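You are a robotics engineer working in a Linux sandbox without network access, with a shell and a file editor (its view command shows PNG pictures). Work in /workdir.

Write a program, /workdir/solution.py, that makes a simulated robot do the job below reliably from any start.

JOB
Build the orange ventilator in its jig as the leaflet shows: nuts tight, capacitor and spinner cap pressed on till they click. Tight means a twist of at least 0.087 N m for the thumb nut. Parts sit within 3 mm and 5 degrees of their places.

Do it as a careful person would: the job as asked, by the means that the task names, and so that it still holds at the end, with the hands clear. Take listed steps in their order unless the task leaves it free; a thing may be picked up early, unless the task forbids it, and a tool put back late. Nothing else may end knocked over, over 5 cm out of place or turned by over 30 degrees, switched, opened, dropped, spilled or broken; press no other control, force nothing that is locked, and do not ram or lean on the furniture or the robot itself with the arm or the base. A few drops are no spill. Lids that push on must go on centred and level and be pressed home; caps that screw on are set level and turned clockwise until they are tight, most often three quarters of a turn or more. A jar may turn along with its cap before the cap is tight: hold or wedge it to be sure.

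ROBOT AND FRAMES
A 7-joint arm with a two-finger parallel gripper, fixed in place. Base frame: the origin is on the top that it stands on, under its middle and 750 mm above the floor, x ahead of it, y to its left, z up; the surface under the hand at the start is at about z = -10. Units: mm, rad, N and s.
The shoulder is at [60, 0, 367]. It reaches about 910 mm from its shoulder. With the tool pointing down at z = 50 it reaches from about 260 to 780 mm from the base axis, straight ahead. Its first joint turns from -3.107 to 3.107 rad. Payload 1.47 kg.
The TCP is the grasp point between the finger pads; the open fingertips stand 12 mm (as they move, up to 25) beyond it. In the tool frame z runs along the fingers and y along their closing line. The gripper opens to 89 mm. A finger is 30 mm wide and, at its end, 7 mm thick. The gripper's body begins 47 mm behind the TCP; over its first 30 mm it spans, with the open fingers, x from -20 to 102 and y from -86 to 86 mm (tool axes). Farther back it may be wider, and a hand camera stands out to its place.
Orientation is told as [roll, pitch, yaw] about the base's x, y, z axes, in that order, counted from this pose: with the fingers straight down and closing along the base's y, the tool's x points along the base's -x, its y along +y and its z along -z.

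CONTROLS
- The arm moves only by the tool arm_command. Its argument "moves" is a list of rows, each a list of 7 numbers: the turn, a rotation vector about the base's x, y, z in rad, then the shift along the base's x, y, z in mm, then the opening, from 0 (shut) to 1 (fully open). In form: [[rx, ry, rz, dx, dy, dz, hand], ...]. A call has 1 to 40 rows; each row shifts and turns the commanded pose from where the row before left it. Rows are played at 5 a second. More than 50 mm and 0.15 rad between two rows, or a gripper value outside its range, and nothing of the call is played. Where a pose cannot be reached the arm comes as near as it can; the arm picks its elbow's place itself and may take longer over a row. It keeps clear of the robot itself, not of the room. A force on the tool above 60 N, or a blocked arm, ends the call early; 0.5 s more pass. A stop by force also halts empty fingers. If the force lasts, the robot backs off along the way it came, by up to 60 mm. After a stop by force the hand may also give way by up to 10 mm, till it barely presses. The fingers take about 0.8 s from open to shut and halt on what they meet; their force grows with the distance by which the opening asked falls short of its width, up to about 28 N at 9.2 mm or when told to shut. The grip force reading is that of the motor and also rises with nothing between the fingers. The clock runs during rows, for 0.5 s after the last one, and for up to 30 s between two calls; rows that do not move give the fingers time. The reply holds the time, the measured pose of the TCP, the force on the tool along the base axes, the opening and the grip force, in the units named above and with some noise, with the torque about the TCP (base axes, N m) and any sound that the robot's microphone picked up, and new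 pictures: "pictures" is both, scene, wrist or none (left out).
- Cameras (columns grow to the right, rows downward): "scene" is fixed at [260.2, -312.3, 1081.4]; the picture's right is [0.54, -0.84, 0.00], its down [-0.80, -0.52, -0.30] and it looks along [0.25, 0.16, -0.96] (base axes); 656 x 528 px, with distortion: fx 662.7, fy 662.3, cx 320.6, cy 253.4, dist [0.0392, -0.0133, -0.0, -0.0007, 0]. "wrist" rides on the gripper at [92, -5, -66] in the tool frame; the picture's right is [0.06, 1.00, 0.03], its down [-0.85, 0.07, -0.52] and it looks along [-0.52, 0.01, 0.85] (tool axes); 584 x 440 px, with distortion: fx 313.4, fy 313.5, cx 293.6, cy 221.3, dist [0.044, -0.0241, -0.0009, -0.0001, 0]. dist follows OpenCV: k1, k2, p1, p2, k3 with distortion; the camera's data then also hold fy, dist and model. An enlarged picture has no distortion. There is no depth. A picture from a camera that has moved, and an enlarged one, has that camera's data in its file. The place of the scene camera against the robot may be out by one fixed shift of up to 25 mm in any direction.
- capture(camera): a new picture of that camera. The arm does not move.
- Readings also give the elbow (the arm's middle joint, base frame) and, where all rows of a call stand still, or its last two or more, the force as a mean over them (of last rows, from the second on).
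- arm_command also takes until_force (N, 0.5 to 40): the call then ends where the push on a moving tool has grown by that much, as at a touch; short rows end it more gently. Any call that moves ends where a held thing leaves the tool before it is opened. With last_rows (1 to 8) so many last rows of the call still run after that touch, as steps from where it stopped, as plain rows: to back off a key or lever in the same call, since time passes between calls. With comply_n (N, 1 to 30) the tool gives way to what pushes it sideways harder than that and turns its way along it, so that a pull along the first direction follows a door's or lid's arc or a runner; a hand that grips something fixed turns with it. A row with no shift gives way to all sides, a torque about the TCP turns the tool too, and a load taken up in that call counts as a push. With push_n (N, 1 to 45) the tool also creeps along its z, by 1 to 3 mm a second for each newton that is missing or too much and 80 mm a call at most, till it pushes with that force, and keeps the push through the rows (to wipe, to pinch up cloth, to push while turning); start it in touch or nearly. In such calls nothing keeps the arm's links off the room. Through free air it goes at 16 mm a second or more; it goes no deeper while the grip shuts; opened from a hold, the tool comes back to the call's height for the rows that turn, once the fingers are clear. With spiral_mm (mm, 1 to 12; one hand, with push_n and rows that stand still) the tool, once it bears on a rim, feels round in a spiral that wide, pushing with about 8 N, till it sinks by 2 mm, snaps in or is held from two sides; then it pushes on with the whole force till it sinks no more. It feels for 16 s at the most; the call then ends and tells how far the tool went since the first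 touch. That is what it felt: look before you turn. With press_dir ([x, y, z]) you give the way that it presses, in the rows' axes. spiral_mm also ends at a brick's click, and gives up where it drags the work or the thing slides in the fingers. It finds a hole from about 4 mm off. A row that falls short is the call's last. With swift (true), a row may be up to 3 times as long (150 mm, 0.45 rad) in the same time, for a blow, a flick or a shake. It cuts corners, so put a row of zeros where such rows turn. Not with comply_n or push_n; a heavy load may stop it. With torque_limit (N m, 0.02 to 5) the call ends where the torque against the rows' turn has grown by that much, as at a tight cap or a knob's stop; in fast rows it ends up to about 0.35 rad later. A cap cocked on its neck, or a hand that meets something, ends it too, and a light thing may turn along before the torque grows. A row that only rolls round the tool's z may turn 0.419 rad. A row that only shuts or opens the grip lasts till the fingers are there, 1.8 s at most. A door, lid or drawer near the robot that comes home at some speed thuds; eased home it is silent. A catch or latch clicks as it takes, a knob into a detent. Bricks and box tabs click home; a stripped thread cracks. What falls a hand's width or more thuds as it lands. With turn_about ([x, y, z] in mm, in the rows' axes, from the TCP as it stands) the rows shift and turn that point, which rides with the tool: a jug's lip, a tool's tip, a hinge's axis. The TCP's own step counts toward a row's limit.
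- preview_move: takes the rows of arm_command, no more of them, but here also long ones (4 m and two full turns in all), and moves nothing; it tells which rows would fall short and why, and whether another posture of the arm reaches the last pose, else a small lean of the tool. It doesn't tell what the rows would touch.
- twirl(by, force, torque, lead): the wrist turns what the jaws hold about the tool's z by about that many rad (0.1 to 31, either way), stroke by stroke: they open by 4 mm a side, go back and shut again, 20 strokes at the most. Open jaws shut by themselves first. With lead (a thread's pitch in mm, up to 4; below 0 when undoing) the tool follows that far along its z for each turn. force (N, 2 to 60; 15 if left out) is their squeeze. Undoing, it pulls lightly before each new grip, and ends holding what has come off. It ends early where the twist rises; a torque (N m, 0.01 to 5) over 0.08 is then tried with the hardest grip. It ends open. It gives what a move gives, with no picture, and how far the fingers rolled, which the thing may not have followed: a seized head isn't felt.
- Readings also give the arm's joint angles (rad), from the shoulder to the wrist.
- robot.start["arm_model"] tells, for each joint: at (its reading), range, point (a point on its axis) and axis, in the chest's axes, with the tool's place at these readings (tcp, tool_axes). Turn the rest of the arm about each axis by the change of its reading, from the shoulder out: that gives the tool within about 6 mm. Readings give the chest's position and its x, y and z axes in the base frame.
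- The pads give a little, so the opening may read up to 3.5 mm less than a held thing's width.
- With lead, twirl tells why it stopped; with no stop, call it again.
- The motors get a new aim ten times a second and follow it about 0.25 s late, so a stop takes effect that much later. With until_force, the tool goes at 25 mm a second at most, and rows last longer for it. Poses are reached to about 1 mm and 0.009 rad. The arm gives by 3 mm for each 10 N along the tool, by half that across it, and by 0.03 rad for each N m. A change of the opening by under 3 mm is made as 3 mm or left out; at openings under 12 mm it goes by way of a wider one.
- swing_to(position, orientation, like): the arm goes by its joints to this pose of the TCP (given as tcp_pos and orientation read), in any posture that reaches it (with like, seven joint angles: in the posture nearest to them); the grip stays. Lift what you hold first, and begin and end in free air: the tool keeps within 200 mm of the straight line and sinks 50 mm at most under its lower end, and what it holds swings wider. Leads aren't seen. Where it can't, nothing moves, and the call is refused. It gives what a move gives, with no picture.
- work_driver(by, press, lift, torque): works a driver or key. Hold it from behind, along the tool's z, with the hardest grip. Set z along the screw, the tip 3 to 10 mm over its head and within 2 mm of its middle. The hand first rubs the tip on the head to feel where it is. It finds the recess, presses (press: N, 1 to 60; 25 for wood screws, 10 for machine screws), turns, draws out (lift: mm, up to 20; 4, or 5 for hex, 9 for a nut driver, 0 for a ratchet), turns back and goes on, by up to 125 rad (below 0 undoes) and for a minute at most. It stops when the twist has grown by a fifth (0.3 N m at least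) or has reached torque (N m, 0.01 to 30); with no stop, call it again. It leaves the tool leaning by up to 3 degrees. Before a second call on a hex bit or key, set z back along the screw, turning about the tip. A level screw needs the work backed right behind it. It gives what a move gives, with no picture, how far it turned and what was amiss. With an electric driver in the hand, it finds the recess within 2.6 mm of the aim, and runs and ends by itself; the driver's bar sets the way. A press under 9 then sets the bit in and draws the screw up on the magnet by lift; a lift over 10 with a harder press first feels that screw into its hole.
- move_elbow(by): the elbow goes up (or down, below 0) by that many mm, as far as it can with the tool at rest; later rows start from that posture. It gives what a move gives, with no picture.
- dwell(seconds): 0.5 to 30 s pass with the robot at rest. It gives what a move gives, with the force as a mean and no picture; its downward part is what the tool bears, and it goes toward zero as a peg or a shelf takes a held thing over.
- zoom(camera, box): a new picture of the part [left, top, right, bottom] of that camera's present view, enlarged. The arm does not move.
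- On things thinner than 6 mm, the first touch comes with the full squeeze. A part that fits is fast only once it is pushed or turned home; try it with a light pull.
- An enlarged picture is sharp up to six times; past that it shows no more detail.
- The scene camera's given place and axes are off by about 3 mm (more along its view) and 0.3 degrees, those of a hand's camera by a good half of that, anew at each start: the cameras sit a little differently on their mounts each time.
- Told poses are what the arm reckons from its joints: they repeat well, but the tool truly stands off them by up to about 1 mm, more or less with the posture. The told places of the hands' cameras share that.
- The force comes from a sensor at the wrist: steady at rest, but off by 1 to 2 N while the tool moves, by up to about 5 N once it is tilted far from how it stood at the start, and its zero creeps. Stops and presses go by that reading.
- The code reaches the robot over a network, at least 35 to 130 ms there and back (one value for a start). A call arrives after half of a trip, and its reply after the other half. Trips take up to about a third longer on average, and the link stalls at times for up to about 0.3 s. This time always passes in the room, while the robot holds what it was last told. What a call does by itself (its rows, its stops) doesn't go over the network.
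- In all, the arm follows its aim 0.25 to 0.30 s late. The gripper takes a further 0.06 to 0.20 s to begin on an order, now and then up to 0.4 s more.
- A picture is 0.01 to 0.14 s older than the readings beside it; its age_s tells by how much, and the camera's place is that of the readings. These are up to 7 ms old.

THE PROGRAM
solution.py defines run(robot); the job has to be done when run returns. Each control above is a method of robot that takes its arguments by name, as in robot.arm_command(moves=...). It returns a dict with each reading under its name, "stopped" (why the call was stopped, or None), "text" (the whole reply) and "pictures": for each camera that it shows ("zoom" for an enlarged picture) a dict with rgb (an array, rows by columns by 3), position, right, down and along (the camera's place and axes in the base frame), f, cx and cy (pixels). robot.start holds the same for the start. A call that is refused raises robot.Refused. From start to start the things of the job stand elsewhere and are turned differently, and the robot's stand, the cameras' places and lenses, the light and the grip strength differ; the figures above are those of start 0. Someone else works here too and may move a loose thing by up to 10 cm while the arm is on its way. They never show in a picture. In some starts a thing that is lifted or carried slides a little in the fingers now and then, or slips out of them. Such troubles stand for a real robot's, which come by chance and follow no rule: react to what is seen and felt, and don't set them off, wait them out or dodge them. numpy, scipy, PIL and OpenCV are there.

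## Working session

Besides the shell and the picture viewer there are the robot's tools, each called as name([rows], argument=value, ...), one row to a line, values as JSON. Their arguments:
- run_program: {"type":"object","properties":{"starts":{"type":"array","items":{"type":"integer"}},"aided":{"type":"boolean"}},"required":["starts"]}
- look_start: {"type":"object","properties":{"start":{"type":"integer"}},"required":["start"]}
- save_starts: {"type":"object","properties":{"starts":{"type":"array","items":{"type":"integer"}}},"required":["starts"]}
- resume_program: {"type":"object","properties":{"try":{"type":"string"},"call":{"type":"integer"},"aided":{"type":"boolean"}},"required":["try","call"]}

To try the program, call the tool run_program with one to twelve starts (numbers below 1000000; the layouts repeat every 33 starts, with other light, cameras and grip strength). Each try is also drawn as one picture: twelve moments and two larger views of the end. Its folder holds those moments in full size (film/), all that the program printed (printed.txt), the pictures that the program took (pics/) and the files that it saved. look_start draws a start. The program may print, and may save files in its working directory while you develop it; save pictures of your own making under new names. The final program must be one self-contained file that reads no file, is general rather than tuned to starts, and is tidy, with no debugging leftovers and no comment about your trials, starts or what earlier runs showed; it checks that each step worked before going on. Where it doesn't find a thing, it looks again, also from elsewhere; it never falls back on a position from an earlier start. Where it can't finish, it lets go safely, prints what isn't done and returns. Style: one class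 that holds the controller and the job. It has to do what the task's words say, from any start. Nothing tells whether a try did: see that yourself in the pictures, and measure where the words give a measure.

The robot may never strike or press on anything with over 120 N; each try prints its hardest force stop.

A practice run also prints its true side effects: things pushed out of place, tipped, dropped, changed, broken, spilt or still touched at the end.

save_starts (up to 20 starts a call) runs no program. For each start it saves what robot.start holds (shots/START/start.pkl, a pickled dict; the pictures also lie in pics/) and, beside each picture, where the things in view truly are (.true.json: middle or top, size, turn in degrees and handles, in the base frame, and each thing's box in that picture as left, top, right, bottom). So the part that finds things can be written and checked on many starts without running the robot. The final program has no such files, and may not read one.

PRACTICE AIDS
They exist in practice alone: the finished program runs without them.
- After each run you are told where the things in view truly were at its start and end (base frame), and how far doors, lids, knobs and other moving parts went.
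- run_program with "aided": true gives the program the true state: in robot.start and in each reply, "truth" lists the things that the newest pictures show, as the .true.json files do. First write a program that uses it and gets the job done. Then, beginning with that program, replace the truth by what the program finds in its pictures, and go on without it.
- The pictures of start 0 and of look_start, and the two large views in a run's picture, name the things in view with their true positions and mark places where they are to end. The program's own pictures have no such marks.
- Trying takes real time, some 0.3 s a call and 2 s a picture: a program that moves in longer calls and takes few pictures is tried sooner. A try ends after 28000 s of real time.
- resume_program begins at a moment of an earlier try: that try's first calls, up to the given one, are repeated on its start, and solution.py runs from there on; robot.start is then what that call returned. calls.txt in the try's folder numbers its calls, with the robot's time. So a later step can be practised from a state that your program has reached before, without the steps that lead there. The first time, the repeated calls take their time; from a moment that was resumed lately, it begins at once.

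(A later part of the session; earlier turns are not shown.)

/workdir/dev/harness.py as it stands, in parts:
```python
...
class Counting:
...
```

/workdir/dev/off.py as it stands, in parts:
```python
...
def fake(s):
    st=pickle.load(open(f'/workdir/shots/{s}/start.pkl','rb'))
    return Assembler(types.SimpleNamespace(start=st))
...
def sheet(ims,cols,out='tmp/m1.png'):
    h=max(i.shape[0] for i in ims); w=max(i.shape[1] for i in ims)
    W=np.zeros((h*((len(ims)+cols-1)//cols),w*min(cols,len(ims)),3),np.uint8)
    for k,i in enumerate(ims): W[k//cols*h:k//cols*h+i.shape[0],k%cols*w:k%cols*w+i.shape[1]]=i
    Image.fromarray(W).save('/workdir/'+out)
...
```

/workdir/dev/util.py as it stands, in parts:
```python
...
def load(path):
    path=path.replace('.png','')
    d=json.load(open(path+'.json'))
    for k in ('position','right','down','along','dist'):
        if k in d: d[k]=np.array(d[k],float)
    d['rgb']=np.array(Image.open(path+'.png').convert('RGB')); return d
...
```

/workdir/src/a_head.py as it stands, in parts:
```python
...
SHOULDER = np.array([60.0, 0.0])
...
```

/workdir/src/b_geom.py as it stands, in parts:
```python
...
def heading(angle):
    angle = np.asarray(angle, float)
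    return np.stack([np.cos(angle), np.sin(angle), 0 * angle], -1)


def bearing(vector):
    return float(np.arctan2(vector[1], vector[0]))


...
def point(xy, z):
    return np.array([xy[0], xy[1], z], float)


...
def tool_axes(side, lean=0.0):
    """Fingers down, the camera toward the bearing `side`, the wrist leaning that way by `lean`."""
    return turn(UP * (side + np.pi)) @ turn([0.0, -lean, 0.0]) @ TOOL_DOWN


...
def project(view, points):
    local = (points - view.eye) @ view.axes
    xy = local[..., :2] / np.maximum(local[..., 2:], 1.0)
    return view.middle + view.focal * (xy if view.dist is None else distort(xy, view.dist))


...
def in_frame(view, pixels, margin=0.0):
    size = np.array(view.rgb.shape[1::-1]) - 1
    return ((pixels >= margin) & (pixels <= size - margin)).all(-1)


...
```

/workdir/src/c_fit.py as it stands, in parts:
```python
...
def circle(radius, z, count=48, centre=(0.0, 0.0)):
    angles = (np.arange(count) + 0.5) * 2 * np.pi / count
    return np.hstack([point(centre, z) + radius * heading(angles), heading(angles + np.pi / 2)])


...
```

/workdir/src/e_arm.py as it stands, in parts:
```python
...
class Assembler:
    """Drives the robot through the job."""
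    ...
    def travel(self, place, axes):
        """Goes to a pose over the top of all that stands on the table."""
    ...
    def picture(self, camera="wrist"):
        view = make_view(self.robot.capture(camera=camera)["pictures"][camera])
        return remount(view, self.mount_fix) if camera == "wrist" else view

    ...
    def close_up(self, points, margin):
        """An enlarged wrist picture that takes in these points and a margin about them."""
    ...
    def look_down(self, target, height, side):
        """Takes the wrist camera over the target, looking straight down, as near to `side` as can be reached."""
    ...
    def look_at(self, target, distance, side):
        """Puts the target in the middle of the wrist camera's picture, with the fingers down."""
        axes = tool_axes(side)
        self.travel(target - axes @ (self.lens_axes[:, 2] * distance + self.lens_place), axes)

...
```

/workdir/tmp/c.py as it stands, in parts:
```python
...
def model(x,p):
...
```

```bash
cd /workdir && cat src/f_handle.py dev/harness.py dev/build.sh dev/lg.sh dev/mont.py dev/off.py
```

```text
    # ------------------------------------------------------------ taking parts

    def obstacles(self, but=None):
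        """Points on all that the hand has to keep clear of."""
        return np.vstack([self.clutter] + self.built + [thing.points for thing in self.things if thing is not but])

    def best_side(self, place, sides, gap, closed, but=None, lean=0.0):
        """Of these sides for the camera, the one within reach that leaves the hand most room."""
        obstacles, azimuth = self.obstacles(but), bearing(place[:2] - SHOULDER)
        costs = [crowding(obstacles, place, tool_axes(side, lean), gap, closed) + 0.02 * wrap(side - azimuth) ** 2
                 for side in sides]
        for index in np.argsort(costs):
            axes = tool_axes(sides[index], lean)
            if all(self.posture(place + rise * UP, axes) is not None for rise in (0, 70)):
                return sides[index]
        return None

    def measure(self, name, pose, search=12.0):
        """A part's pose on the table, from a close picture."""
        part = KINDS[name]
        view = self.close_up(placed(pose, part.outline((self.wrist_view().eye - pose.place) @ pose.axes)[:, :3]), search + 4)
        pose = sweep(view, part.outline, pose, search)
        return fit([view], part.outline, pose, freedom(across=2, yaw=0.1, scale=0.02), (10, 7, 5, 3, 2))

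    def grip(self, opening):
        self.opening = opening
        self.play(self.still(1))

    def held_pose(self):
        held = self.held
        return SimpleNamespace(place=self.tcp + self.axes @ held.place, axes=self.axes @ held.axes, scale=held.scale, match=0.0)

    def hold(self, name, pose):
        self.held = SimpleNamespace(name=name, place=(pose.place - self.tcp) @ self.axes, axes=self.axes.T @ pose.axes,
                                    scale=pose.scale, gap=self.gap)

    def take(self, thing, sides=None, tips=None):
        part, pose = KINDS[thing.name], thing.pose
        width = part.width * self.scale
        gap = min(FULL_GAP, width + 14)
        rise = ((part.tips if tips is None else tips) * self.scale + tip_reach(width)) * UP
        sides = np.arange(24) * np.pi / 12 if sides is None else sides
        side = self.best_side(pose.place + rise, sides, gap, width, thing)
        if side is None:
            raise Trouble(f"the {thing.name} is out of reach")
        axes = tool_axes(side)
        self.opening = FULL_GAP
        self.travel(pose.place + (part.height + 65) * UP, axes)
        pose = self.measure(thing.name, pose)
        if part.radius > 17 and thing.name != "rotor" and thing.name != "stator":
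            axes = tool_axes(side + wrap(bearing(pose.axes[:, 0]) - bearing(thing.pose.axes[:, 0])))
        self.opening = gap
        self.move(pose.place + (part.height + 8 + tip_reach(gap)) * UP, axes, rest=2)
        self.lower(pose.place + rise, 4.0)
        self.grip(0.0)
        view = self.close_up(placed(pose, part.outline((self.wrist_view().eye - pose.place) @ pose.axes)[:, :3]), 6)
        pose = fit([view], part.outline, pose, freedom(across=1, yaw=0.03, scale=0.01), (10, 7, 5, 3, 2))
        self.hold(thing.name, pose)
        self.things.remove(thing)
        self.move(self.aim + 15 * UP, step=8.0, rest=0)

    def lower(self, place, force, step=5.0):
        """Goes to the place slowly, taking out what the tool stands aside; tells whether it met something."""
        self.play(self.rows_to(point(place, self.tcp[2] - 1), self.aim_axes) + self.rows_to(place, self.aim_axes, step),
                  until_force=force)
        return self.reply["stopped"]

    # ------------------------------------------------------------ putting parts in

    def sight(self, outline, pose, spread=1.0):
        """One picture of the held part and of where it is to go; gives the pose of the latter."""
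        part, mine = KINDS[self.held.name], self.held_pose()
        eye = self.wrist_view().eye
        points = [placed(p, o((eye - p.place) @ p.axes)[:, :3]) for o, p in ((part.outline, mine), (outline, pose))]
        view = self.close_up(points[0], 7)
        x, y, z = self.axes.T
        slips = [[*x * 1.5, 0, 0, 0, 0], [*y * 0.3, 0, 0, 0, 0], [*z * 1.5, 0, 0, 0, 0], [0, 0, 0, *y * 0.03, 0]]
        mine = fit([view], part.outline, mine, slips, (14, 10, 7, 5, 3, 2))
        self.hold(self.held.name, mine)
        return fit([self.close_up(points[1], 5)], outline, pose, freedom(across=spread), (10, 7, 5, 3, 2))

    def tcp_for(self, foot, axes=None):
        """Where the TCP is when the held part's foot is here."""
        return foot - (self.aim_axes if axes is None else axes) @ self.held.place

    def let_go(self, clear=8.0, rise=25.0):
        self.grip(min(FULL_GAP, self.held.gap + clear))
        self.held = None
        self.move(self.aim + rise * UP, step=10.0, rest=0)


# ================= dev harness
import pickle, traceback, os, re, sys
np.set_printoptions(precision=2, suppress=True, linewidth=160)
LOG = open('log.txt', 'w')
def log(*a):
    print(*a, file=LOG, flush=True)
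CUR = []
_note = Assembler.note
def note(self, reply):
    CUR[:] = [self]; return _note(self, reply)
Assembler.note = note
def err(r):
    if not CUR: return ''
    a = CUR[0]; ax = Rotation.from_euler('xyz', r['orientation']).as_matrix() @ TOOL_DOWN
    return f" e{(r['tcp_pos'] - a.aim).round(1).tolist()} r{(turn_vector(ax @ a.aim_axes.T) * 1e3).round().astype(int).tolist()}".replace(', ', ',')
class Counting:
    def __init__(s, robot, n=0):
        s._r, s.n, s.start, s.Refused = robot, n, robot.start, robot.Refused
    def __getattr__(s, name):
        f = getattr(s._r, name)
        def call(**k):
            s.n += 1
            try:
                r = f(**k)
            except s._r.Refused as e:
                log(f'#{s.n} {name} REFUSED', str(e)[:200]); raise
            if name not in ('zoom', 'capture'):
                extra = [l for l in r['text'].split('\n') if not re.match(r'(time|tcp_pos|orientation|wrist_force|ft_torque|finger_gap|grip_force|joint angles|elbow|chest|joints allow|mean force)', l)]
                o = {a: b for a, b in k.items() if a not in ('moves', 'position', 'orientation', 'like')}
                log(f"#{s.n} t{r['time']:.0f} {name[:5]}{len(k.get('moves', []))} {o or ''} p{r['tcp_pos']}{err(r)} F{r['wrist_force']} gap{r['finger_gap']} gf{r['grip_force']} q3={r['joint angles'][2]:.1f}", ' | '.join(extra)[:400])
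            return r
        return call
_fit = fit
FITS = [0]
def fit(views, outline, pose, *a, **k):
    r = _fit(views, outline, pose, *a, **k)
    FITS[0] += 1
    who = sys._getframe(1).f_code.co_name
    log(f'  fit{FITS[0]} {who} match {r.match:.2f} at {r.place} moved {r.place - pose.place} turn {np.degrees(turn_vector(r.axes @ pose.axes.T))} scale {r.scale:.3f}')
    if len(views) == 1:
        im = views[0].rgb.copy()
        for u, v in drawn(views[0], outline, r)[1]:
            cv2.circle(im, (int(u * 16), int(v * 16)), 20, (255, 0, 255), -1, cv2.LINE_AA, 4)
        cv2.imwrite(f'fit{FITS[0]:03d}.jpg', im[..., ::-1])
    return r
def save_state(a, tag):
    d = {k: v for k, v in vars(a).items() if k not in ('robot', 'reply') and not callable(v)}
    pickle.dump((a.robot.n, a.robot.start['chest position'], d), open(f'state_{tag}.pkl', 'wb'))
    log(f'== state {tag} at call {a.robot.n}')
def load_state(robot, path):
    n, chest, d = pickle.load(open(path, 'rb'))
    a = Assembler.__new__(Assembler); vars(a).update(d)
    a.robot = Counting(robot, n); a.reply = robot.start; CUR[:] = [a]
    return a
NAMES = {'bronze bush': 'bush', 'wound stator': 'stator', 'motor rotor': 'rotor', 'nylon spacer': 'spacer', 'front shell': 'front shell', 'black grommet': 'grommet', 'fan impeller': 'impeller', 'thumb nut': 'nut', 'run capacitor': 'lying capacitor', 'spinner cap': 'cap'}
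def mk(a, name, xy, yaw=0.0):
    p = make_pose(point(xy, a.table), yaw, a.scale); k = KINDS[name]
    pts = column_points(p.place, k.radius, k.height) if name != 'rotor' else np.vstack([column_points(p.place, 21, 35), column_points(p.place, 5, 120)])
    return SimpleNamespace(name=name, pose=p, points=pts)
def from_truth(a, truth):
    for t in truth:
        if t['name'] in NAMES:
            a.things.append(mk(a, NAMES[t['name']], t['centre'], np.radians(t['yaw'])))
    g = np.array([[-140 - d, u, min(2 * d, 270)] for d in range(0, 160, 8) for u in range(-220, 220, 12)], float)
    a.clutter = placed(a.jig, g)
    a.built = [column_points(a.jig.place, 70, 12), column_points(a.jig.place, 48, 38)] + [column_points(placed(a.jig, s), 2.2, 103) for s in stud_places()]
def first(a, name):
    return [t for t in a.things if t.name == name][0]
def guarded(f):
    def run(robot):
        try:
            f(robot)
        except Exception:
            log(traceback.format_exc()); print(traceback.format_exc()[-700:])
    return run
def touch_table(a, t):
    a.opening = 20; a.travel(t + 40 * UP, tool_axes(bearing(t[:2] - SHOULDER)))
    a.move(t + 15 * UP, step=1.5, until_force=2.5)
    dz = a.tcp[2] - tip_reach(a.gap) - a.table; log('touch dz', dz)
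    a.mount_fix[:3] += a.lens_axes.T @ [0, 0, -dz]; a.table += dz; a.jig.place[2] += dz
    a.move(a.aim + 20 * UP)

def put(a, local, entry, home, sides, outline, ref, force=6.0, above=25):
    k = KINDS[a.held.name]; target = placed(a.jig, point(local, 0))
    side = a.best_side(a.tcp_for(target + home * UP), sides, a.gap + 8, a.gap)
    axes = tool_axes(side)
    a.travel(a.tcp_for(target + (entry + above) * UP, axes), axes)
    seen = a.sight(outline, ref)
    target = target + (seen.place - ref.place)
    a.move(a.tcp_for(target + (entry + 4) * UP), step=10, rest=2)
    log('  aside', a.held_pose().place - target)
    a.lower(a.tcp_for(target + (home - 4) * UP), force, step=2.5)
    log('  ==> foot at', a.held_pose().place - target, 'in kit units', (a.held_pose().place[2] - a.table) / a.scale)
def peek(a, z=60, side=2):
    a.opening = 89; a.look_at(a.jig.place + z * UP, 230, bearing(a.jig.place[:2] - SHOULDER) + side); v = a.close_up(a.jig.place + z * UP, 75)
    FITS[0] += 1; cv2.imwrite(f'fit{FITS[0]:03d}.jpg', v.rgb[..., ::-1]); return v
#!/bin/bash
cd /workdir; cat src/*.py "$@" > solution.py; python3 -m py_compile solution.py
#!/bin/bash
# log without the plain free-air moves
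grep -vE "^#[0-9]+ t[0-9]+ (arm_c[0-9]+|swing0)  p.* F\[-?0\.[0-9], -?0\.[0-9], -?[0-9]\.[0-9]\] gap[0-9.]+ gf[0-9.-]+ q3=[-0-9.]+ $" $1/log.txt | sed -e 's/the force on the tool changed by as much as was asked.*lies[^|]*/F/' | cut -c1-${2:-220}
import sys,glob
from PIL import Image, ImageDraw
def mont(fs,out,cols=3,w=None):
    ims=[Image.open(f).convert('RGB') for f in fs]
    if w: ims=[im.resize((w,int(im.height*w/im.width)),Image.LANCZOS) for im in ims]
    cw=max(i.width for i in ims); ch=max(i.height for i in ims)
    W=Image.new('RGB',(cw*min(cols,len(ims)),ch*((len(ims)+cols-1)//cols)))
    for i,(im,f) in enumerate(zip(ims,fs)):
        ImageDraw.Draw(im).text((3,3),f.split('/')[-1][:-4],fill=(255,255,0))
        W.paste(im,((i%cols)*cw,(i//cols)*ch))
    W.save(out)
if __name__=='__main__':
    mont(sys.argv[3:],'tmp/m1.png',int(sys.argv[1]),int(sys.argv[2]) or None)
import sys,pickle,glob,os,types,numpy as np
src=''.join(open(f).read() for f in sorted(glob.glob('/workdir/src/*.py')))
exec(src)
np.set_printoptions(precision=2, suppress=True, linewidth=160)
def fake(s):
    st=pickle.load(open(f'/workdir/shots/{s}/start.pkl','rb'))
    return Assembler(types.SimpleNamespace(start=st))
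import json
from PIL import Image
from scipy.optimize import least_squares
def pic(run,n,fix=None):
    f=[g for g in glob.glob(f'/workdir/runs/{run}/pics/*.json') if int(os.path.basename(g).split('_')[0])==n and 'true' not in g][0]
    d=json.load(open(f)); d['rgb']=np.array(Image.open(f[:-5]+'.png').convert('RGB'))
    v=make_view(d); return v if fix is None else remount(v,fix)
def overlay(v,ol,p,w=None):
    im=v.rgb.copy()
    for u,t in drawn(v,ol,p)[1]: cv2.circle(im,(int(u*16),int(t*16)),16,(255,0,255),-1,cv2.LINE_AA,4)
    return im if w is None else cv2.resize(im,(w,im.shape[0]*w//im.shape[1]),interpolation=cv2.INTER_AREA)
def sheet(ims,cols,out='tmp/m1.png'):
    h=max(i.shape[0] for i in ims); w=max(i.shape[1] for i in ims)
    W=np.zeros((h*((len(ims)+cols-1)//cols),w*min(cols,len(ims)),3),np.uint8)
    for k,i in enumerate(ims): W[k//cols*h:k//cols*h+i.shape[0],k%cols*w:k%cols*w+i.shape[1]]=i
    Image.fromarray(W).save('/workdir/'+out)
def dims(views,make,d0,poses,sig=1.5,reaches=(14,10,7,5,3,2,2),yaw=False):
    d0=np.array(d0,float); n=len(d0); x=np.zeros(n+3*len(views))
    def st(x,i): return make(*(d0+x[:n])),shifted(poses[i],np.r_[x[n+3*i:n+3*i+2],0,0,0,x[n+3*i+2]*.02*yaw,0])
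    for reach in reaches:
        M=[]
        for i,v in enumerate(views):
            ol,p=st(x,i); eye=(v.eye-p.place)@p.axes/p.scale
            e=ol(eye); px=project(v,placed(p,e[:,:3])); al=project(v,placed(p,e[:,:3]+.05*e[:,3:]))-px; nr=unit(al[:,::-1]*[1,-1]+1e-12)
            off,ok=edge_offsets(v,px,nr,reach); ok&=in_frame(v,px,2); M.append((eye,px+off[:,None]*nr,nr,ok))
        def res(x):
            R=[x/sig*.3]
            for i,(v,(eye,seen,nr,ok)) in enumerate(zip(views,M)):
                ol,p=st(x,i); e=ol(eye)
                R.append(((project(v,placed(p,e[:,:3]))-seen)*nr).sum(1)[ok] if len(e)==len(seen) else np.full(ok.sum(),50.))
            return np.concatenate(R)
        x=least_squares(res,x,loss='cauchy',f_scale=max(.6,reach/5),diff_step=None,x_scale=1).x
    print('dims',d0+x[:n],'shifts',x[n:].round(1),'inliers',(np.abs(res(x))<1.2).mean().round(2))
    return [overlay(v,*st(x,i),380) for i,v in enumerate(views)]
def joint(items,d0,pose,sig,mount=(2,2,2,.003,.003,.003),reaches=(12,9,7,5,3,2,2),zsig=0):
    d0=np.array(d0,float); n=len(d0); sg=np.r_[sig,2,2,zsig,.02,mount]; x=np.zeros(len(sg))
    def st(x):
        y=x*sg; return d0+y[:n],shifted(pose,np.r_[y[n:n+3],0,0,y[n+3],0]),y[n+4:]
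    for reach in reaches:
        M=[]; d,p,fx=st(x)
        for v,make in items:
            tones(v); w=remount(v,fx); eye=(w.eye-p.place)@p.axes/p.scale
            e=make(d)(eye); px=project(w,placed(p,e[:,:3])); al=project(w,placed(p,e[:,:3]+.05*e[:,3:]))-px; nr=unit(al[:,::-1]*[1,-1]+1e-12)
            k=max(1,v.focal[0]/np.linalg.norm(v.eye-p.place-60*UP)/5)
            off,ok=edge_offsets(w,px,nr,reach*k); ok&=in_frame(w,px,2); M.append((eye,px+off[:,None]*nr,nr,ok,k))
        def res(x):
            d,p,fx=st(x)
            return np.concatenate([x]+[((project(remount(v,fx),placed(p,make(d)(eye)[:,:3]))-seen)*nr).sum(1)[ok]/k for (v,make),(eye,seen,nr,ok,k) in zip(items,M)])
        x=least_squares(res,x,loss='cauchy',f_scale=max(.6,reach/5)).x
    d,p,fx=st(x); print('dims',d,'place',p.place,'fix',fx[:3],fx[3:]*1e3,'inl',(np.abs(res(x))<1.2).mean().round(2))
    return [overlay(remount(v,fx),make(d),p,380) for v,make in items]
```

View /workdir/start0/pics/000_scene.png

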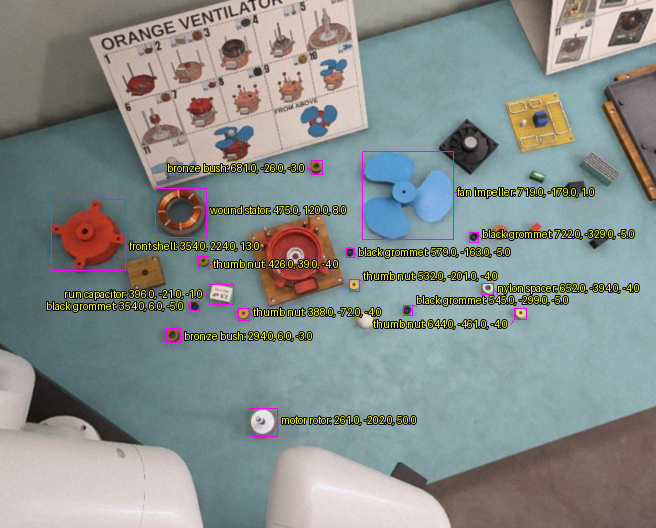

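```bash
cd /workdir && ls tmp runs/008_start0 runs/007_start5 shots/0 shots/0/pics; cat dev/t_collect.py dev/t1.py; python3 -c "
import json
d=json.load(open('shots/0/pics/000_scene.true.json'))
print(type(d))
for t in (d if isinstance(d,list) else d['things']): print({k:v for k,v in t.items() if k not in ('box',)})
"
```

```text
runs/007_start5:
calls.txt
data.pkl
film
film.png
pics
printed.txt
solution.py

runs/008_start0:
calls.txt
data.pkl
film
film.png
pics
printed.txt
solution.py

shots/0:
pics
start.pkl

shots/0/pics:
000_scene.json
000_scene.png
000_scene.true.json
000_wrist.json
000_wrist.png
000_wrist.true.json

tmp:
a.py
a1.png
b.py
blade.npy
c.py
cal3.npy
d.py
e.py
f.py
m1.png
m2.png
p_bush0.png
p_bush1.png
p_bush2.png
p_nut0.png
p_nut1.png
p_nut2.png
p_spacer0.png


import pickle,traceback
def run(robot):
    a=Assembler(robot); D={}
    try:
        collect(a,robot,D)
    except Exception as e:
        print(traceback.format_exc()[-600:], a.reply['text'][-400:])
    finally:
        for k,v in D.items():
            for w in (v if isinstance(v,list) else [v]):
                if hasattr(w,'tones'): w.tones=None
        pickle.dump(D,open('data.pkl','wb'))
def collect(a,robot,D):
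    D['truth']=T=robot.start['truth']
    D['cal']=a.find_jig(); D['jig']=j=a.jig; yaw=bearing(j.axes[:,0])
    print(j.place.round(1),round(j.scale,3),round(j.match,2),j.fix[:3].round(2),(j.fix[3:]*1e3).round(1),'true z',T[0]['foot_top_z'][0])
    sv=D['survey']=[]
    for u in (-280,0,330):
        t=j.place+heading(yaw)*90+heading(yaw+np.pi/2)*u
        a.look_down(t,480,bearing(t[:2]-SHOULDER)+2); sv.append(a.picture())
    P=np.array([t['centre'] for t in T])
    for v in np.arange(150,300,20):
        t=j.place+heading(yaw)*v
        if np.linalg.norm(P-t,axis=1).min()>65 and apart(t,SHOULDER)>300: break
    else: t=None
    if t is not None:
        a.opening=20; a.travel(t+45*UP,tool_axes(bearing(t[:2]-SHOULDER)))
        a.move(t+15*UP,step=1.5,until_force=2.5); print('touch',a.tcp[2]-tip_reach(a.gap),a.force)
    a.opening=89
    if abs(robot.start['tcp_pos'][0]-438.4)<1:
        for n,i in (('thumb nut',0),('bronze bush',0),('nylon spacer',0),('black grommet',2),('cap',0),('run capacitor',0),('fan impeller',0)):
            c=np.array([t for t in T if t['name']==n][i]['centre']) if n!='cap' else np.array([519,-297,7.])
            D[n]=[]
            for s,lean,d in ((-2.2,-.4,170),(0,.45,165),(2.2,0,160)):
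                if n=='fan impeller': s,lean,d=s*.2+2,lean*.5-.2,190
                ax=tool_axes(bearing(c[:2]-SHOULDER)+s,lean)
                a.travel(c-ax@(a.lens_axes[:,2]*d+a.lens_place),ax); D[n].append(a.close_up(c,25 if n in('cap','run capacitor','fan impeller') else 17))
@guarded
def run(robot):
    a = load_state(robot, '/workdir/runs/015_start3/state_tight.pkl'); j = a.jig; yaw = bearing(j.axes[:, 0])
    a.note(robot.start)
    t = first(a, 'impeller'); a.opening = 89
    a.travel(t.pose.place + 85 * UP, tool_axes(0.5))
    t.pose = p = a.measure('impeller', t.pose)
    a.opening = 41.7 + 7
    for k in range(6):
        ax = tool_axes(0.5 + np.radians(10 * k))
        a.move(p.place + (24 + tip_reach(48)) * UP, ax, rest=2)
        a.lower(p.place + (2 + tip_reach(48)) * UP, 1.5, step=1.0)
        log('==> side', np.degrees(side_of(a.axes)), 'tips', a.tcp[2] - tip_reach(a.gap) - a.table)
        a.move(point(a.tcp, a.table + 50))
    quarters = yaw + np.arange(4) * np.pi / 2
    rot = shifted(j, np.array([0, 0, 23., 0, 0, 0, 0]))
    a.take(t)
    put(a, (0, 0), 142, 108, quarters, shaft_outline, rot, 8, above=12)
    a.let_go(rise=40); peek(a, 110); save_state(a, 'imp')
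    c = first(a, 'cap'); c.pose.place[:2] = 516, -290
    a.take(c)
    put(a, (0, 0), 142, 120, quarters, shaft_outline, rot, 8, above=16)
    save_state(a, 'capon')
    for f in (15, 25, 35, 45):
        a.play(a.still(5), push_n=f); log('  foot', a.held_pose().place[2] - a.table)
    a.let_go(rise=40); peek(a, 110)
<class 'dict'>
{'name': 'bronze bush', 'centre': [294.0, 6.0, -3.0], 'size': [21.0, 21.0, 13.0], 'yaw': 50.0, 'tilt': 0, 'foot_top_z': [-10.0, 3.0]}
{'name': 'bronze bush', 'centre': [681.0, -26.0, -3.0], 'size': [21.0, 21.0, 13.0], 'yaw': 5.0, 'tilt': 0, 'foot_top_z': [-10.0, 3.0]}
{'name': 'wound stator', 'centre': [475.0, 120.0, 8.0], 'size': [86.0, 86.0, 36.0], 'yaw': 86.0, 'tilt': 0, 'foot_top_z': [-10.0, 26.0]}
{'name': 'motor rotor', 'centre': [261.0, -202.0, 50.0], 'size': [42.0, 42.0, 120.0], 'yaw': -95.0, 'tilt': 0, 'foot_top_z': [-10.0, 110.0]}
{'name': 'nylon spacer', 'centre': [652.0, -394.0, -4.0], 'size': [17.0, 17.0, 12.0], 'yaw': 11.0, 'tilt': 0, 'foot_top_z': [-10.0, 2.0]}
{'name': 'front shell', 'centre': [354.0, 224.0, 13.0], 'size': [99.0, 99.0, 47.0], 'yaw': -21.0, 'tilt': 0, 'foot_top_z': [-10.0, 37.0]}
{'name': 'black grommet', 'centre': [579.0, -163.0, -5.0], 'size': [14.0, 14.0, 10.0], 'yaw': -67.0, 'tilt': 0, 'foot_top_z': [-10.0, 0.0]}
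{'name': 'black grommet', 'centre': [545.0, -299.0, -5.0], 'size': [14.0, 14.0, 10.0], 'yaw': -1.0, 'tilt': 0, 'foot_top_z': [-10.0, 0.0]}
{'name': 'black grommet', 'centre': [354.0, 6.0, -5.0], 'size': [14.0, 14.0, 10.0], 'yaw': 175.0, 'tilt': 0, 'foot_top_z': [-10.0, 0.0]}
{'name': 'black grommet', 'centre': [722.0, -329.0, -5.0], 'size': [14.0, 14.0, 10.0], 'yaw': -127.0, 'tilt': 0, 'foot_top_z': [-10.0, 0.0]}
{'name': 'fan impeller', 'centre': [719.0, -179.0, 1.0], 'size': [168.0, 165.0, 21.0], 'yaw': 163.0, 'tilt': 0, 'foot_top_z': [-10.0, 11.0]}
{'name': 'thumb nut', 'centre': [532.0, -201.0, -4.0], 'size': [17.0, 17.0, 12.0], 'yaw': 122.0, 'tilt': 0, 'foot_top_z': [-10.0, 2.0]}
{'name': 'thumb nut', 'centre': [426.0, 39.0, -4.0], 'size': [17.0, 17.0, 12.0], 'yaw': 177.0, 'tilt': 0, 'foot_top_z': [-10.0, 2.0]}
{'name': 'thumb nut', 'centre': [644.0, -461.0, -4.0], 'size': [17.0, 17.0, 12.0], 'yaw': -41.0, 'tilt': 0, 'foot_top_z': [-10.0, 2.0]}
{'name': 'thumb nut', 'centre': [388.0, -72.0, -4.0], 'size': [17.0, 17.0, 12.0], 'yaw': 114.0, 'tilt': 0, 'foot_top_z': [-10.0, 2.0]}
{'name': 'run capacitor', 'centre': [396.0, -21.0, -1.0], 'size': [34.0, 17.0, 25.0], 'yaw': -69.0, 'tilt': 90, 'foot_top_z': [-10.0, 7.0]}
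```

```bash
cd /workdir && ls -t tmp | head -30; for f in $(ls -t tmp/*.py | head -2); do echo "== $f"; cat $f; done
```

```text
m1.png
blade.npy
a1.png
p_spacer0.png
p_bush2.png
p_bush1.png
p_bush0.png
p_nut2.png
p_nut1.png
p_nut0.png
f.py
e.py
d.py
cal3.npy
c.py
b.py
a.py
m2.png
== tmp/f.py
import sys,pickle; sys.path.insert(0,'.')
from solution import *
for i in range(20):
    s=pickle.load(open(f'shots/{i}/start.pkl','rb')); p=s['pictures']['scene'] if 'pictures' in s else s['scene']
    print(i,[tuple(int(x) for x in d[:2]) for d in jig_sightings(make_view(p),25)],end='; ')
print()
for i in (0,5,8,10,14,15,18,19):
    D=pickle.load(open(f'runs/007_start{i}/data.pkl','rb'))
    print(i,[tuple(int(x) for x in d[:2]) for d in jig_sightings(D['first'],28)],end='; ')
== tmp/e.py
import sys; sys.path.insert(0,'dev')
from util import *
np.set_printoptions(suppress=True,precision=1)
def leaf(i,bl,br,tl,z):
    p=load(f'shots/{i}/pics/000_scene'); A=onz(p,bl,z); B=onz(p,br,z); e=(B-A)/np.linalg.norm(B-A); d=ray(p,tl)
    T=p['position']+d*((A-p['position'])@e)/(d@e); print(i,A,B,np.linalg.norm(B-A),T-A,np.hypot(*(T-A)[:2]))
    return p
leaf(3,(400,232),(573,377),(488,70),-4); leaf(7,(453,213),(580,329),(527,86),-3); leaf(11,(316,231),(533,299),(370,67),-4)
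obs=[]
for i,pts,z in ((7,[(100,190),(222,212),(296,139)],0),(8,[(80,154),(128,209),(277,166)],0),(3,[(0,162),(84,204),(211,127)],0),(17,[(110,94),(130,166),(305,130)],0)):
    p=load(f'shots/{i}/pics/000_scene'); print(i,[onz(p,u,100) for u in pts])
```

```bash
cd /workdir && cat > tmp/lay.py <<'E'
exec(open('dev/off.py').read())
for s in range(20):
    T={}
    L=[]
    for cam in ('scene','wrist'):
        d=json.load(open(f'shots/{s}/pics/000_{cam}.true.json'))['things']
        for t in d: T[(t['name'],tuple(t['centre']))]=t
    names=sorted(set(t['name'] for t in T.values()))
    from collections import Counter
    print(s,len(T),{k:v for k,v in Counter(t['name'] for t in T.values()).items() if k not in ('bronze bush','wound stator','motor rotor','nylon spacer','front shell','black grommet','fan impeller','thumb nut','run capacitor')})
st=pickle.load(open('shots/0/start.pkl','rb')); print(st.keys()); print(st['text'][:1500])
E
python3 tmp/lay.py; grep -h -i "pushed\|side eff\|true" runs/017_start3/printed.txt | head
```

```text
0 16 {}
1 16 {}
2 16 {}
3 16 {}
4 16 {}
5 16 {}
6 16 {}
7 16 {}
8 16 {}
9 16 {}
10 16 {'spinner cap': 1}
11 16 {}
12 16 {}
13 16 {}
14 16 {}
15 16 {}
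16 16 {}
17 16 {}
18 16 {}
19 16 {}
dict_keys(['stopped', 'text', 'time', 'tcp_pos', 'orientation', 'wrist_force', 'ft_torque', 'finger_gap', 'grip_force', 'joint angles', 'elbow', 'chest position', 'chest axes', 'pictures', 'arm_model'])
time: 0.0
tcp_pos: [252.1, -395.5, 253.7]
orientation: [0.002, 0.002, 0.0]
wrist_force: [0.0, 0.0, 0.0]
ft_torque: [0.0, 0.0, 0.0]
finger_gap: 89.0
grip_force: 0.0
joint angles: [-1.108, -0.003, -0.009, 2.269, 0.0, 0.88, 2.023]
elbow: [82.1, -45.9, 660.1]
chest position: [0.1, 0.1, 367.0]
chest axes: [[1.0, -0.0001, 0.0], [0.0001, 1.0, 0.0], [0.0, 0.0, 1.0]]
```

```bash
cd /workdir && cat > tmp/lay.py <<'E'
exec(open('dev/off.py').read())
for s in (8,11,18):
    d=json.load(open(f'shots/{s}/pics/000_scene.true.json'))['things']
    print(s,[t for t in d if t['name']=='motor rotor'])
print([ (s,t['tilt'],t['foot_top_z']) for s in range(20) for t in json.load(open(f'shots/{s}/pics/000_scene.true.json'))['things'] if t['name']=='run capacitor'])
print(np.array(fake(0).model['range']))
E
python3 tmp/lay.py; ls runs/006_start8/pics | head -50; cat runs/006_start8/calls.txt | cut -c1-150 | head -30
```

```text
8 [{'name': 'motor rotor', 'centre': [272.0, 409.0, 8.0], 'size': [43.0, 43.0, 124.0], 'yaw': -8.0, 'tilt': 102, 'foot_top_z': [-30.0, 45.0], 'box': [359, 200, 406, 221]}]
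11 [{'name': 'motor rotor', 'centre': [462.0, -97.0, 17.0], 'size': [42.0, 42.0, 120.0], 'yaw': -91.0, 'tilt': 90, 'foot_top_z': [-8.0, 41.0], 'box': [266, 206, 313, 234]}]
18 [{'name': 'motor rotor', 'centre': [448.0, -197.0, 19.0], 'size': [41.0, 41.0, 117.0], 'yaw': 85.0, 'tilt': 90, 'foot_top_z': [-9.0, 48.0], 'box': [398, 187, 454, 207]}]
[(0, 90, [-10.0, 7.0]), (1, 90, [-3.0, 14.0]), (2, 90, [-5.0, 12.0]), (3, 90, [-4.0, 13.0]), (4, 90, [-2.0, 16.0]), (5, 90, [-5.0, 12.0]), (6, 90, [-4.0, 13.0]), (7, 90, [-3.0, 15.0]), (8, 90, [-7.0, 10.0]), (9, 90, [-8.0, 9.0]), (10, 90, [-8.0, 8.0]), (11, 90, [-4.0, 13.0]), (12, 90, [-10.0, 8.0]), (13, 90, [-9.0, 9.0]), (14, 90, [-2.0, 16.0]), (15, 90, [-1.0, 16.0]), (16, 90, [-6.0, 11.0]), (17, 90, [-2.0, 16.0]), (18, 90, [-1.0, 16.0]), (19, 90, [-2.0, 16.0])]
[[-3.05  3.05]
 [-2.02  2.06]
 [-3.05  3.05]
 [-0.05  3.16]
 [-3.05  3.05]
 [-1.66  3.11]
 [-3.05  3.05]]
000_scene.json
000_scene.png
000_wrist.json
000_wrist.png
004_wrist.json
004_wrist.png
006_wrist.json
006_wrist.png
009_wrist.json
009_wrist.png
011_wrist.json
011_wrist.png
014_wrist.json
014_wrist.png
015_scene.json
015_scene.png
1 0.8 s arm_command
2 6.6 s swing_to
3 7.6 s arm_command
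4 9.1 s swing_to
5 10.1 s arm_command
6 12.6 s swing_to
7 14.4 s arm_command
8 16.4 s swing_to
9 17.4 s arm_command
10 19.8 s swing_to
11 20.8 s arm_command
12 20.9 s capture
```

```bash
cd /workdir && cat > dev/t_rot.py <<'E'
@guarded
def run(robot):
    a = Assembler(Counting(robot)); T = robot.start['truth']
    t = [t for t in T if t['name'] == 'motor rotor'][0]; c = np.array(t['centre'], float)
    a.table = min(t['foot_top_z'][0] for t in T if t['name']=='thumb nut')
    a.look_down(c, 330, bearing(c[:2] - SHOULDER) + 1.5)
    v = a.close_up(c, 80); cv2.imwrite('r0.png', v.rgb[..., ::-1])
    for k, s in enumerate((-1.5, 0.2, 1.8)):
        a.look_at(c, 260, bearing(c[:2] - SHOULDER) + s); v = a.close_up(c, 80); cv2.imwrite(f'r{k+1}.png', v.rgb[..., ::-1])
E
dev/build.sh dev/harness.py dev/t_rot.py
```

```text
(no output)
```

run_program(starts=[8,11,18], aided=true)

```text
start 8: the program ran to its end; ended at 30 s after 19 calls; force stops 0; side effects: none; picture: runs/018_start8/film.png
truly, at the start (base frame, mm): bronze bush middle [389.0, 134.0, 0.0], turned -103.0 degrees; bronze bush middle [648.0, 105.0, 0.0], turned -39.0 degrees; wound stator middle [358.0, 209.0, 11.0], turned -16.0 degrees; motor rotor middle [272.0, 409.0, 8.0], turned -8.0 degrees; nylon spacer middle [220.0, 180.0, -1.0], turned 128.0 degrees; front shell middle [389.0, 330.0, 17.0], turned -5.0 degrees; black grommet middle [811.0, 37.0, -2.0], turned 148.0 degrees; black grommet middle [516.0, 65.0, -2.0], turned 165.0 degrees; black grommet middle [599.0, 211.0, -2.0], turned -156.0 degrees; black grommet middle [623.0, -28.0, -2.0], turned -173.0 degrees; fan impeller middle [752.0, 269.0, 3.0], turned -14.0 degrees; thumb nut middle [717.0, -1.0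, -1.0], turned -20.0 degrees; thumb nut middle [681.0, 93.0, -1.0], turned 163.0 degrees; thumb nut middle [649.0, 142.0, -1.0], turned 1.0 degrees; thumb nut middle [279.0, 56.0, -1.0], turned 28.0 degrees; run capacitor middle [457.0, 81.0, 2.0], turned -1.0 degrees
truly, at the end (base frame, mm): bronze bush middle [389.0, 134.0, 0.0], turned -103.0 degrees; bronze bush middle [648.0, 105.0, 0.0], turned -39.0 degrees; wound stator middle [358.0, 209.0, 11.0], turned -16.0 degrees; motor rotor middle [272.0, 409.0, 8.0], turned -8.0 degrees; nylon spacer middle [220.0, 180.0, -1.0], turned 128.0 degrees; front shell middle [389.0, 330.0, 17.0], turned -5.0 degrees; black grommet middle [811.0, 37.0, -2.0], turned 148.0 degrees; black grommet middle [516.0, 65.0, -2.0], turned 165.0 degrees; black grommet middle [599.0, 211.0, -2.0], turned -156.0 degrees; black grommet middle [623.0, -28.0, -2.0], turned -173.0 degrees; fan impeller middle [752.0, 269.0, 3.0], turned -14.0 degrees; thumb nut middle [717.0, -1.0, -1.0], turned -20.0 degrees; thumb nut middle [681.0, 93.0, -1.0], turned 163.0 degrees; thumb nut middle [649.0, 142.0, -1.0], turned 1.0 degrees; thumb nut middle [279.0, 56.0, -1.0], turned 28.0 degrees; run capacitor middle [457.0, 81.0, 2.0], turned -1.0 degrees

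start 11: the program ran to its end; ended at 35 s after 18 calls; force stops 0; side effects: none; picture: runs/018_start11/film.png
truly, at the start (base frame, mm): bronze bush middle [275.0, -627.0, 3.0], turned -104.0 degrees; bronze bush middle [450.0, -116.0, 3.0], turned 32.0 degrees; wound stator middle [291.0, -207.0, 14.0], turned -139.0 degrees; motor rotor middle [462.0, -97.0, 17.0], turned -91.0 degrees; nylon spacer middle [176.0, -622.0, 2.0], turned 31.0 degrees; front shell middle [415.0, -213.0, 19.0], turned -70.0 degrees; black grommet middle [141.0, -462.0, 1.0], turned -153.0 degrees; black grommet middle [218.0, -451.0, 1.0], turned 179.0 degrees; black grommet middle [278.0, -488.0, 1.0], turned 65.0 degrees; black grommet middle [101.0, -479.0, 1.0], turned -149.0 degrees; fan impeller middle [376.0, -537.0, 7.0], turned 102.0 degrees; thumb nut middle [426.0, -399.0, 2.0], turned 50.0 degrees; thumb nut middle [18.0, -612.0, 2.0], turned -112.0 degrees; thumb nut middle [103.0, -168.0, 2.0], turned 102.0 degrees; thumb nut middle [102.0, -393.0, 2.0], turned -171.0 degrees; run capacitor middle [223.0, -71.0, 5.0], turned 89.0 degrees
truly, at the end (base frame, mm): bronze bush middle [275.0, -627.0, 3.0], turned -104.0 degrees; bronze bush middle [450.0, -116.0, 3.0], turned 32.0 degrees; wound stator middle [291.0, -207.0, 14.0], turned -139.0 degrees; motor rotor middle [462.0, -97.0, 17.0], turned -91.0 degrees; nylon spacer middle [176.0, -622.0, 2.0], turned 31.0 degrees; front shell middle [415.0, -213.0, 19.0], turned -70.0 degrees; black grommet middle [141.0, -462.0, 1.0], turned -153.0 degrees; black grommet middle [218.0, -451.0, 1.0], turned 179.0 degrees; black grommet middle [278.0, -488.0, 1.0], turned 65.0 degrees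; black grommet middle [101.0, -479.0, 1.0], turned -149.0 degrees; fan impeller middle [376.0, -537.0, 7.0], turned 102.0 degrees; thumb nut middle [426.0, -399.0, 2.0], turned 50.0 degrees; thumb nut middle [18.0, -612.0, 2.0], turned -112.0 degrees; thumb nut middle [103.0, -168.0, 2.0], turned 102.0 degrees; thumb nut middle [102.0, -393.0, 2.0], turned -171.0 degrees; run capacitor middle [223.0, -71.0, 5.0], turned 89.0 degrees

start 18: the program ran to its end; ended at 35 s after 19 calls; force stops 0; side effects: none; picture: runs/018_start18/film.png
truly, at the start (base frame, mm): bronze bush middle [133.0, -297.0, 6.0], turned -128.0 degrees; bronze bush middle [96.0, -565.0, 6.0], turned 53.0 degrees; wound stator middle [279.0, -319.0, 17.0], turned -100.0 degrees; motor rotor middle [448.0, -197.0, 19.0], turned 85.0 degrees; nylon spacer middle [86.0, -695.0, 5.0], turned 127.0 degrees; front shell middle [392.0, -283.0, 22.0], turned -98.0 degrees; black grommet middle [136.0, -754.0, 4.0], turned 3.0 degrees; black grommet middle [456.0, -201.0, 4.0], turned -8.0 degrees; black grommet middle [408.0, -490.0, 4.0], turned -94.0 degrees; black grommet middle [183.0, -657.0, 4.0], turned 141.0 degrees; fan impeller middle [348.0, -631.0, 9.0], turned -80.0 degrees; thumb nut middle [360.0, -460.0, 5.0], turned -42.0 degrees; thumb nut middle [224.0, -162.0, 5.0], turned -141.0 degrees; thumb nut middle [193.0, -515.0, 5.0], turned 47.0 degrees; thumb nut middle [197.0, -552.0, 5.0], turned -172.0 degrees; run capacitor middle [188.0, -298.0, 8.0], turned -165.0 degrees
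truly, at the end (base frame, mm): bronze bush middle [133.0, -297.0, 6.0], turned -128.0 degrees; bronze bush middle [96.0, -565.0, 6.0], turned 53.0 degrees; wound stator middle [279.0, -319.0, 17.0], turned -100.0 degrees; motor rotor middle [448.0, -197.0, 19.0], turned 85.0 degrees; nylon spacer middle [86.0, -695.0, 5.0], turned 127.0 degrees; front shell middle [392.0, -283.0, 22.0], turned -98.0 degrees; black grommet middle [136.0, -754.0, 4.0], turned 3.0 degrees; black grommet middle [456.0, -201.0, 4.0], turned -8.0 degrees; black grommet middle [408.0, -490.0, 4.0], turned -94.0 degrees; black grommet middle [183.0, -657.0, 4.0], turned 141.0 degrees; fan impeller middle [348.0, -631.0, 9.0], turned -80.0 degrees; thumb nut middle [360.0, -460.0, 5.0], turned -42.0 degrees; thumb nut middle [224.0, -162.0, 5.0], turned -141.0 degrees; thumb nut middle [193.0, -515.0, 5.0], turned 47.0 degrees; thumb nut middle [197.0, -552.0, 5.0], turned -172.0 degrees; run capacitor middle [188.0, -298.0, 8.0], turned -165.0 degrees
```

```bash
cd /workdir && python3 dev/mont.py 4 380 runs/018_start8/r?.png runs/018_start11/r?.png runs/018_start18/r?.png
```

```text
(no output)
```

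View /workdir/tmp/m1.png

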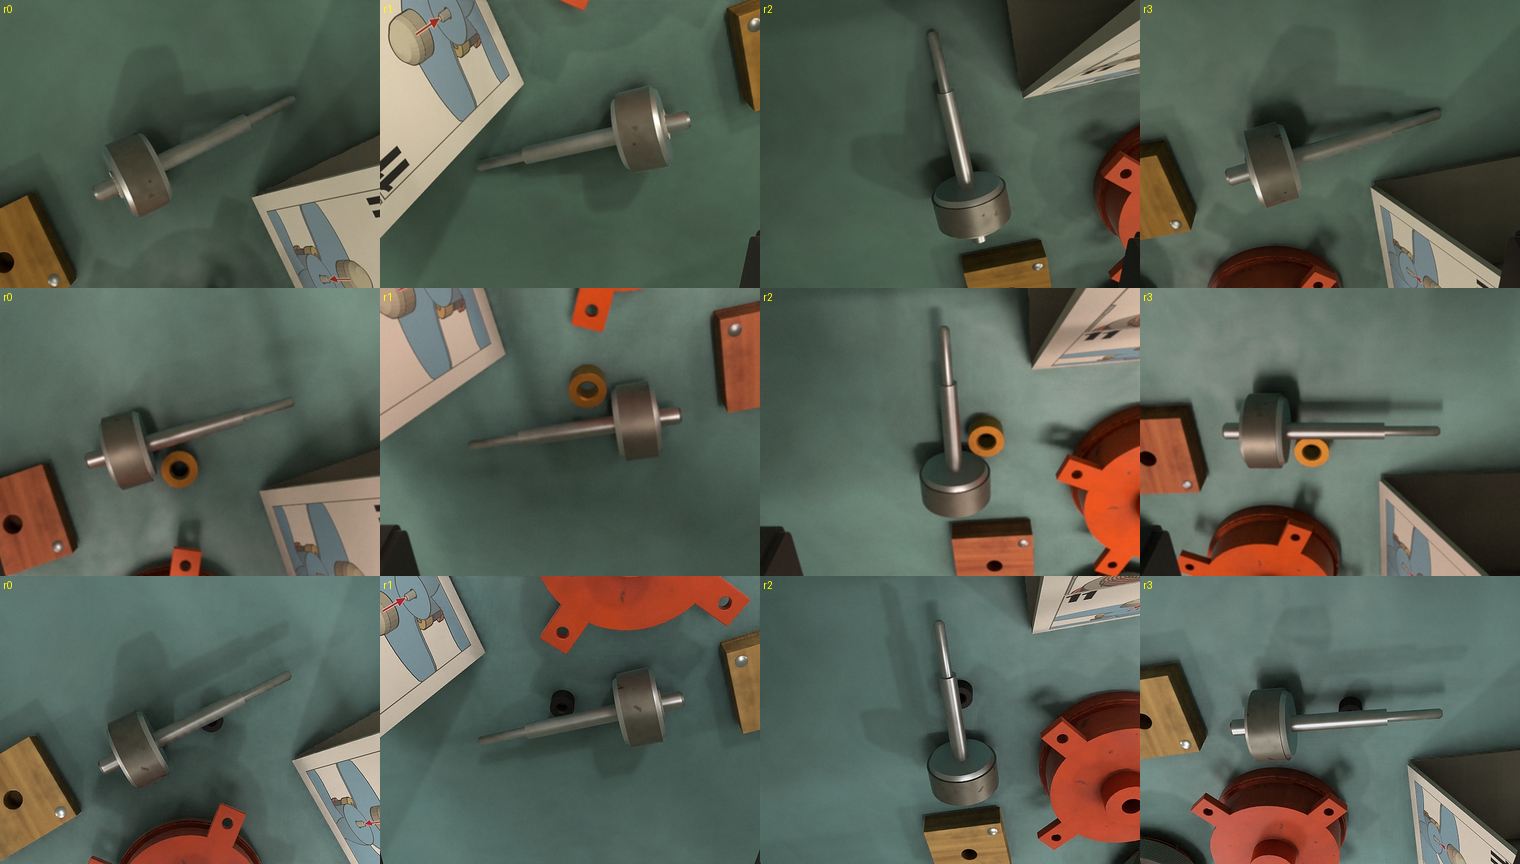

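```bash
cd /workdir && cat > dev/t_rot.py <<'E'
@guarded
def run(robot):
    a = Assembler(Counting(robot)); a.table = -4
    V = []
    for az, off in ((-1.2, 2.6), (-0.5, -2.7), (0.5, 2.7)):
        t = point(SHOULDER, 0) + 330 * heading(az)
        ax = tool_axes(az + off, 0.25)
        a.travel(point(t, 250), ax); V.append(a.picture())
    for v in V: v.tones = None
    pickle.dump(V, open('views.pkl', 'wb'))
    r = robot.preview_move(moves=[[0, 0, 0, -150, -100, -200, 1], [0, 0, 0, 700, 0, 0, 1]]); print({k: v for k, v in r.items() if k != 'pictures'})
    r = robot.preview_move(moves=[[0, 0, 0, 0, 0, -100, 1]]); print({k: v for k, v in r.items() if k != 'pictures'})
E
dev/build.sh dev/harness.py dev/t_rot.py
```

```text
(no output)
```

run_program(starts=[11])

```text
start 11: the program ran to its end; ended at 34 s after 17 calls; force stops 0; side effects: none; picture: runs/019_start11/film.png
truly, at the start (base frame, mm): bronze bush middle [275.0, -627.0, 3.0], turned -104.0 degrees; bronze bush middle [450.0, -116.0, 3.0], turned 32.0 degrees; wound stator middle [291.0, -207.0, 14.0], turned -139.0 degrees; motor rotor middle [462.0, -97.0, 17.0], turned -91.0 degrees; nylon spacer middle [176.0, -622.0, 2.0], turned 31.0 degrees; front shell middle [415.0, -213.0, 19.0], turned -70.0 degrees; black grommet middle [141.0, -462.0, 1.0], turned -153.0 degrees; black grommet middle [218.0, -451.0, 1.0], turned 179.0 degrees; black grommet middle [278.0, -488.0, 1.0], turned 65.0 degrees; black grommet middle [101.0, -479.0, 1.0], turned -149.0 degrees; fan impeller middle [376.0, -537.0, 7.0], turned 102.0 degrees; thumb nut middle [426.0, -399.0, 2.0], turned 50.0 degrees; thumb nut middle [18.0, -612.0, 2.0], turned -112.0 degrees; thumb nut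 middle [103.0, -168.0, 2.0], turned 102.0 degrees; thumb nut middle [102.0, -393.0, 2.0], turned -171.0 degrees; run capacitor middle [223.0, -71.0, 5.0], turned 89.0 degrees
truly, at the end (base frame, mm): bronze bush middle [275.0, -627.0, 3.0], turned -104.0 degrees; bronze bush middle [450.0, -116.0, 3.0], turned 32.0 degrees; wound stator middle [291.0, -207.0, 14.0], turned -139.0 degrees; motor rotor middle [462.0, -97.0, 17.0], turned -91.0 degrees; nylon spacer middle [176.0, -622.0, 2.0], turned 31.0 degrees; front shell middle [415.0, -213.0, 19.0], turned -70.0 degrees; black grommet middle [141.0, -462.0, 1.0], turned -153.0 degrees; black grommet middle [218.0, -451.0, 1.0], turned 179.0 degrees; black grommet middle [278.0, -488.0, 1.0], turned 65.0 degrees; black grommet middle [101.0, -479.0, 1.0], turned -149.0 degrees; fan impeller middle [376.0, -537.0, 7.0], turned 102.0 degrees; thumb nut middle [426.0, -399.0, 2.0], turned 50.0 degrees; thumb nut middle [18.0, -612.0, 2.0], turned -112.0 degrees; thumb nut middle [103.0, -168.0, 2.0], turned 102.0 degrees; thumb nut middle [102.0, -393.0, 2.0], turned -171.0 degrees; run capacitor middle [223.0, -71.0, 5.0], turned 89.0 degrees
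{'stopped': None, 'text': "would fall short: row 1, 2 (row 1: the arm would meet the robot's body; short by 123.0 mm and 0.0 rad; no clear posture reaches the last pose from here)", 'would fall short': "row 1, 2 (row 1: the arm would meet the robot's body; short by 123.0 mm and 0.0 rad; no clear posture reaches the last pose from here)"}
{'stopped': None, 'text': 'every row is in reach', 'every row is in reach': ''}
```

```bash
cd /workdir && cat > tmp/st.py <<'E'
exec(open('dev/off.py').read())
V=pickle.load(open('runs/019_start11/views.pkl','rb'))
ims=[]
for v in V:
    im=v.rgb.copy()
    for z,c in ((0,(0,255,0)),):
        for x in range(-100,251,50):
            for y in range(-200,201,50):
                u=project(v,np.array([x,y,z],float))
                if in_frame(v,u): cv2.circle(im,(int(u[0]),int(u[1])),2,c,-1); cv2.putText(im,f'{x},{y}',(int(u[0])+3,int(u[1])),0,0.3,(255,255,0))
    ims.append(im)
sheet(ims,3)
E
python3 tmp/st.py
```

```text
(no output)
```

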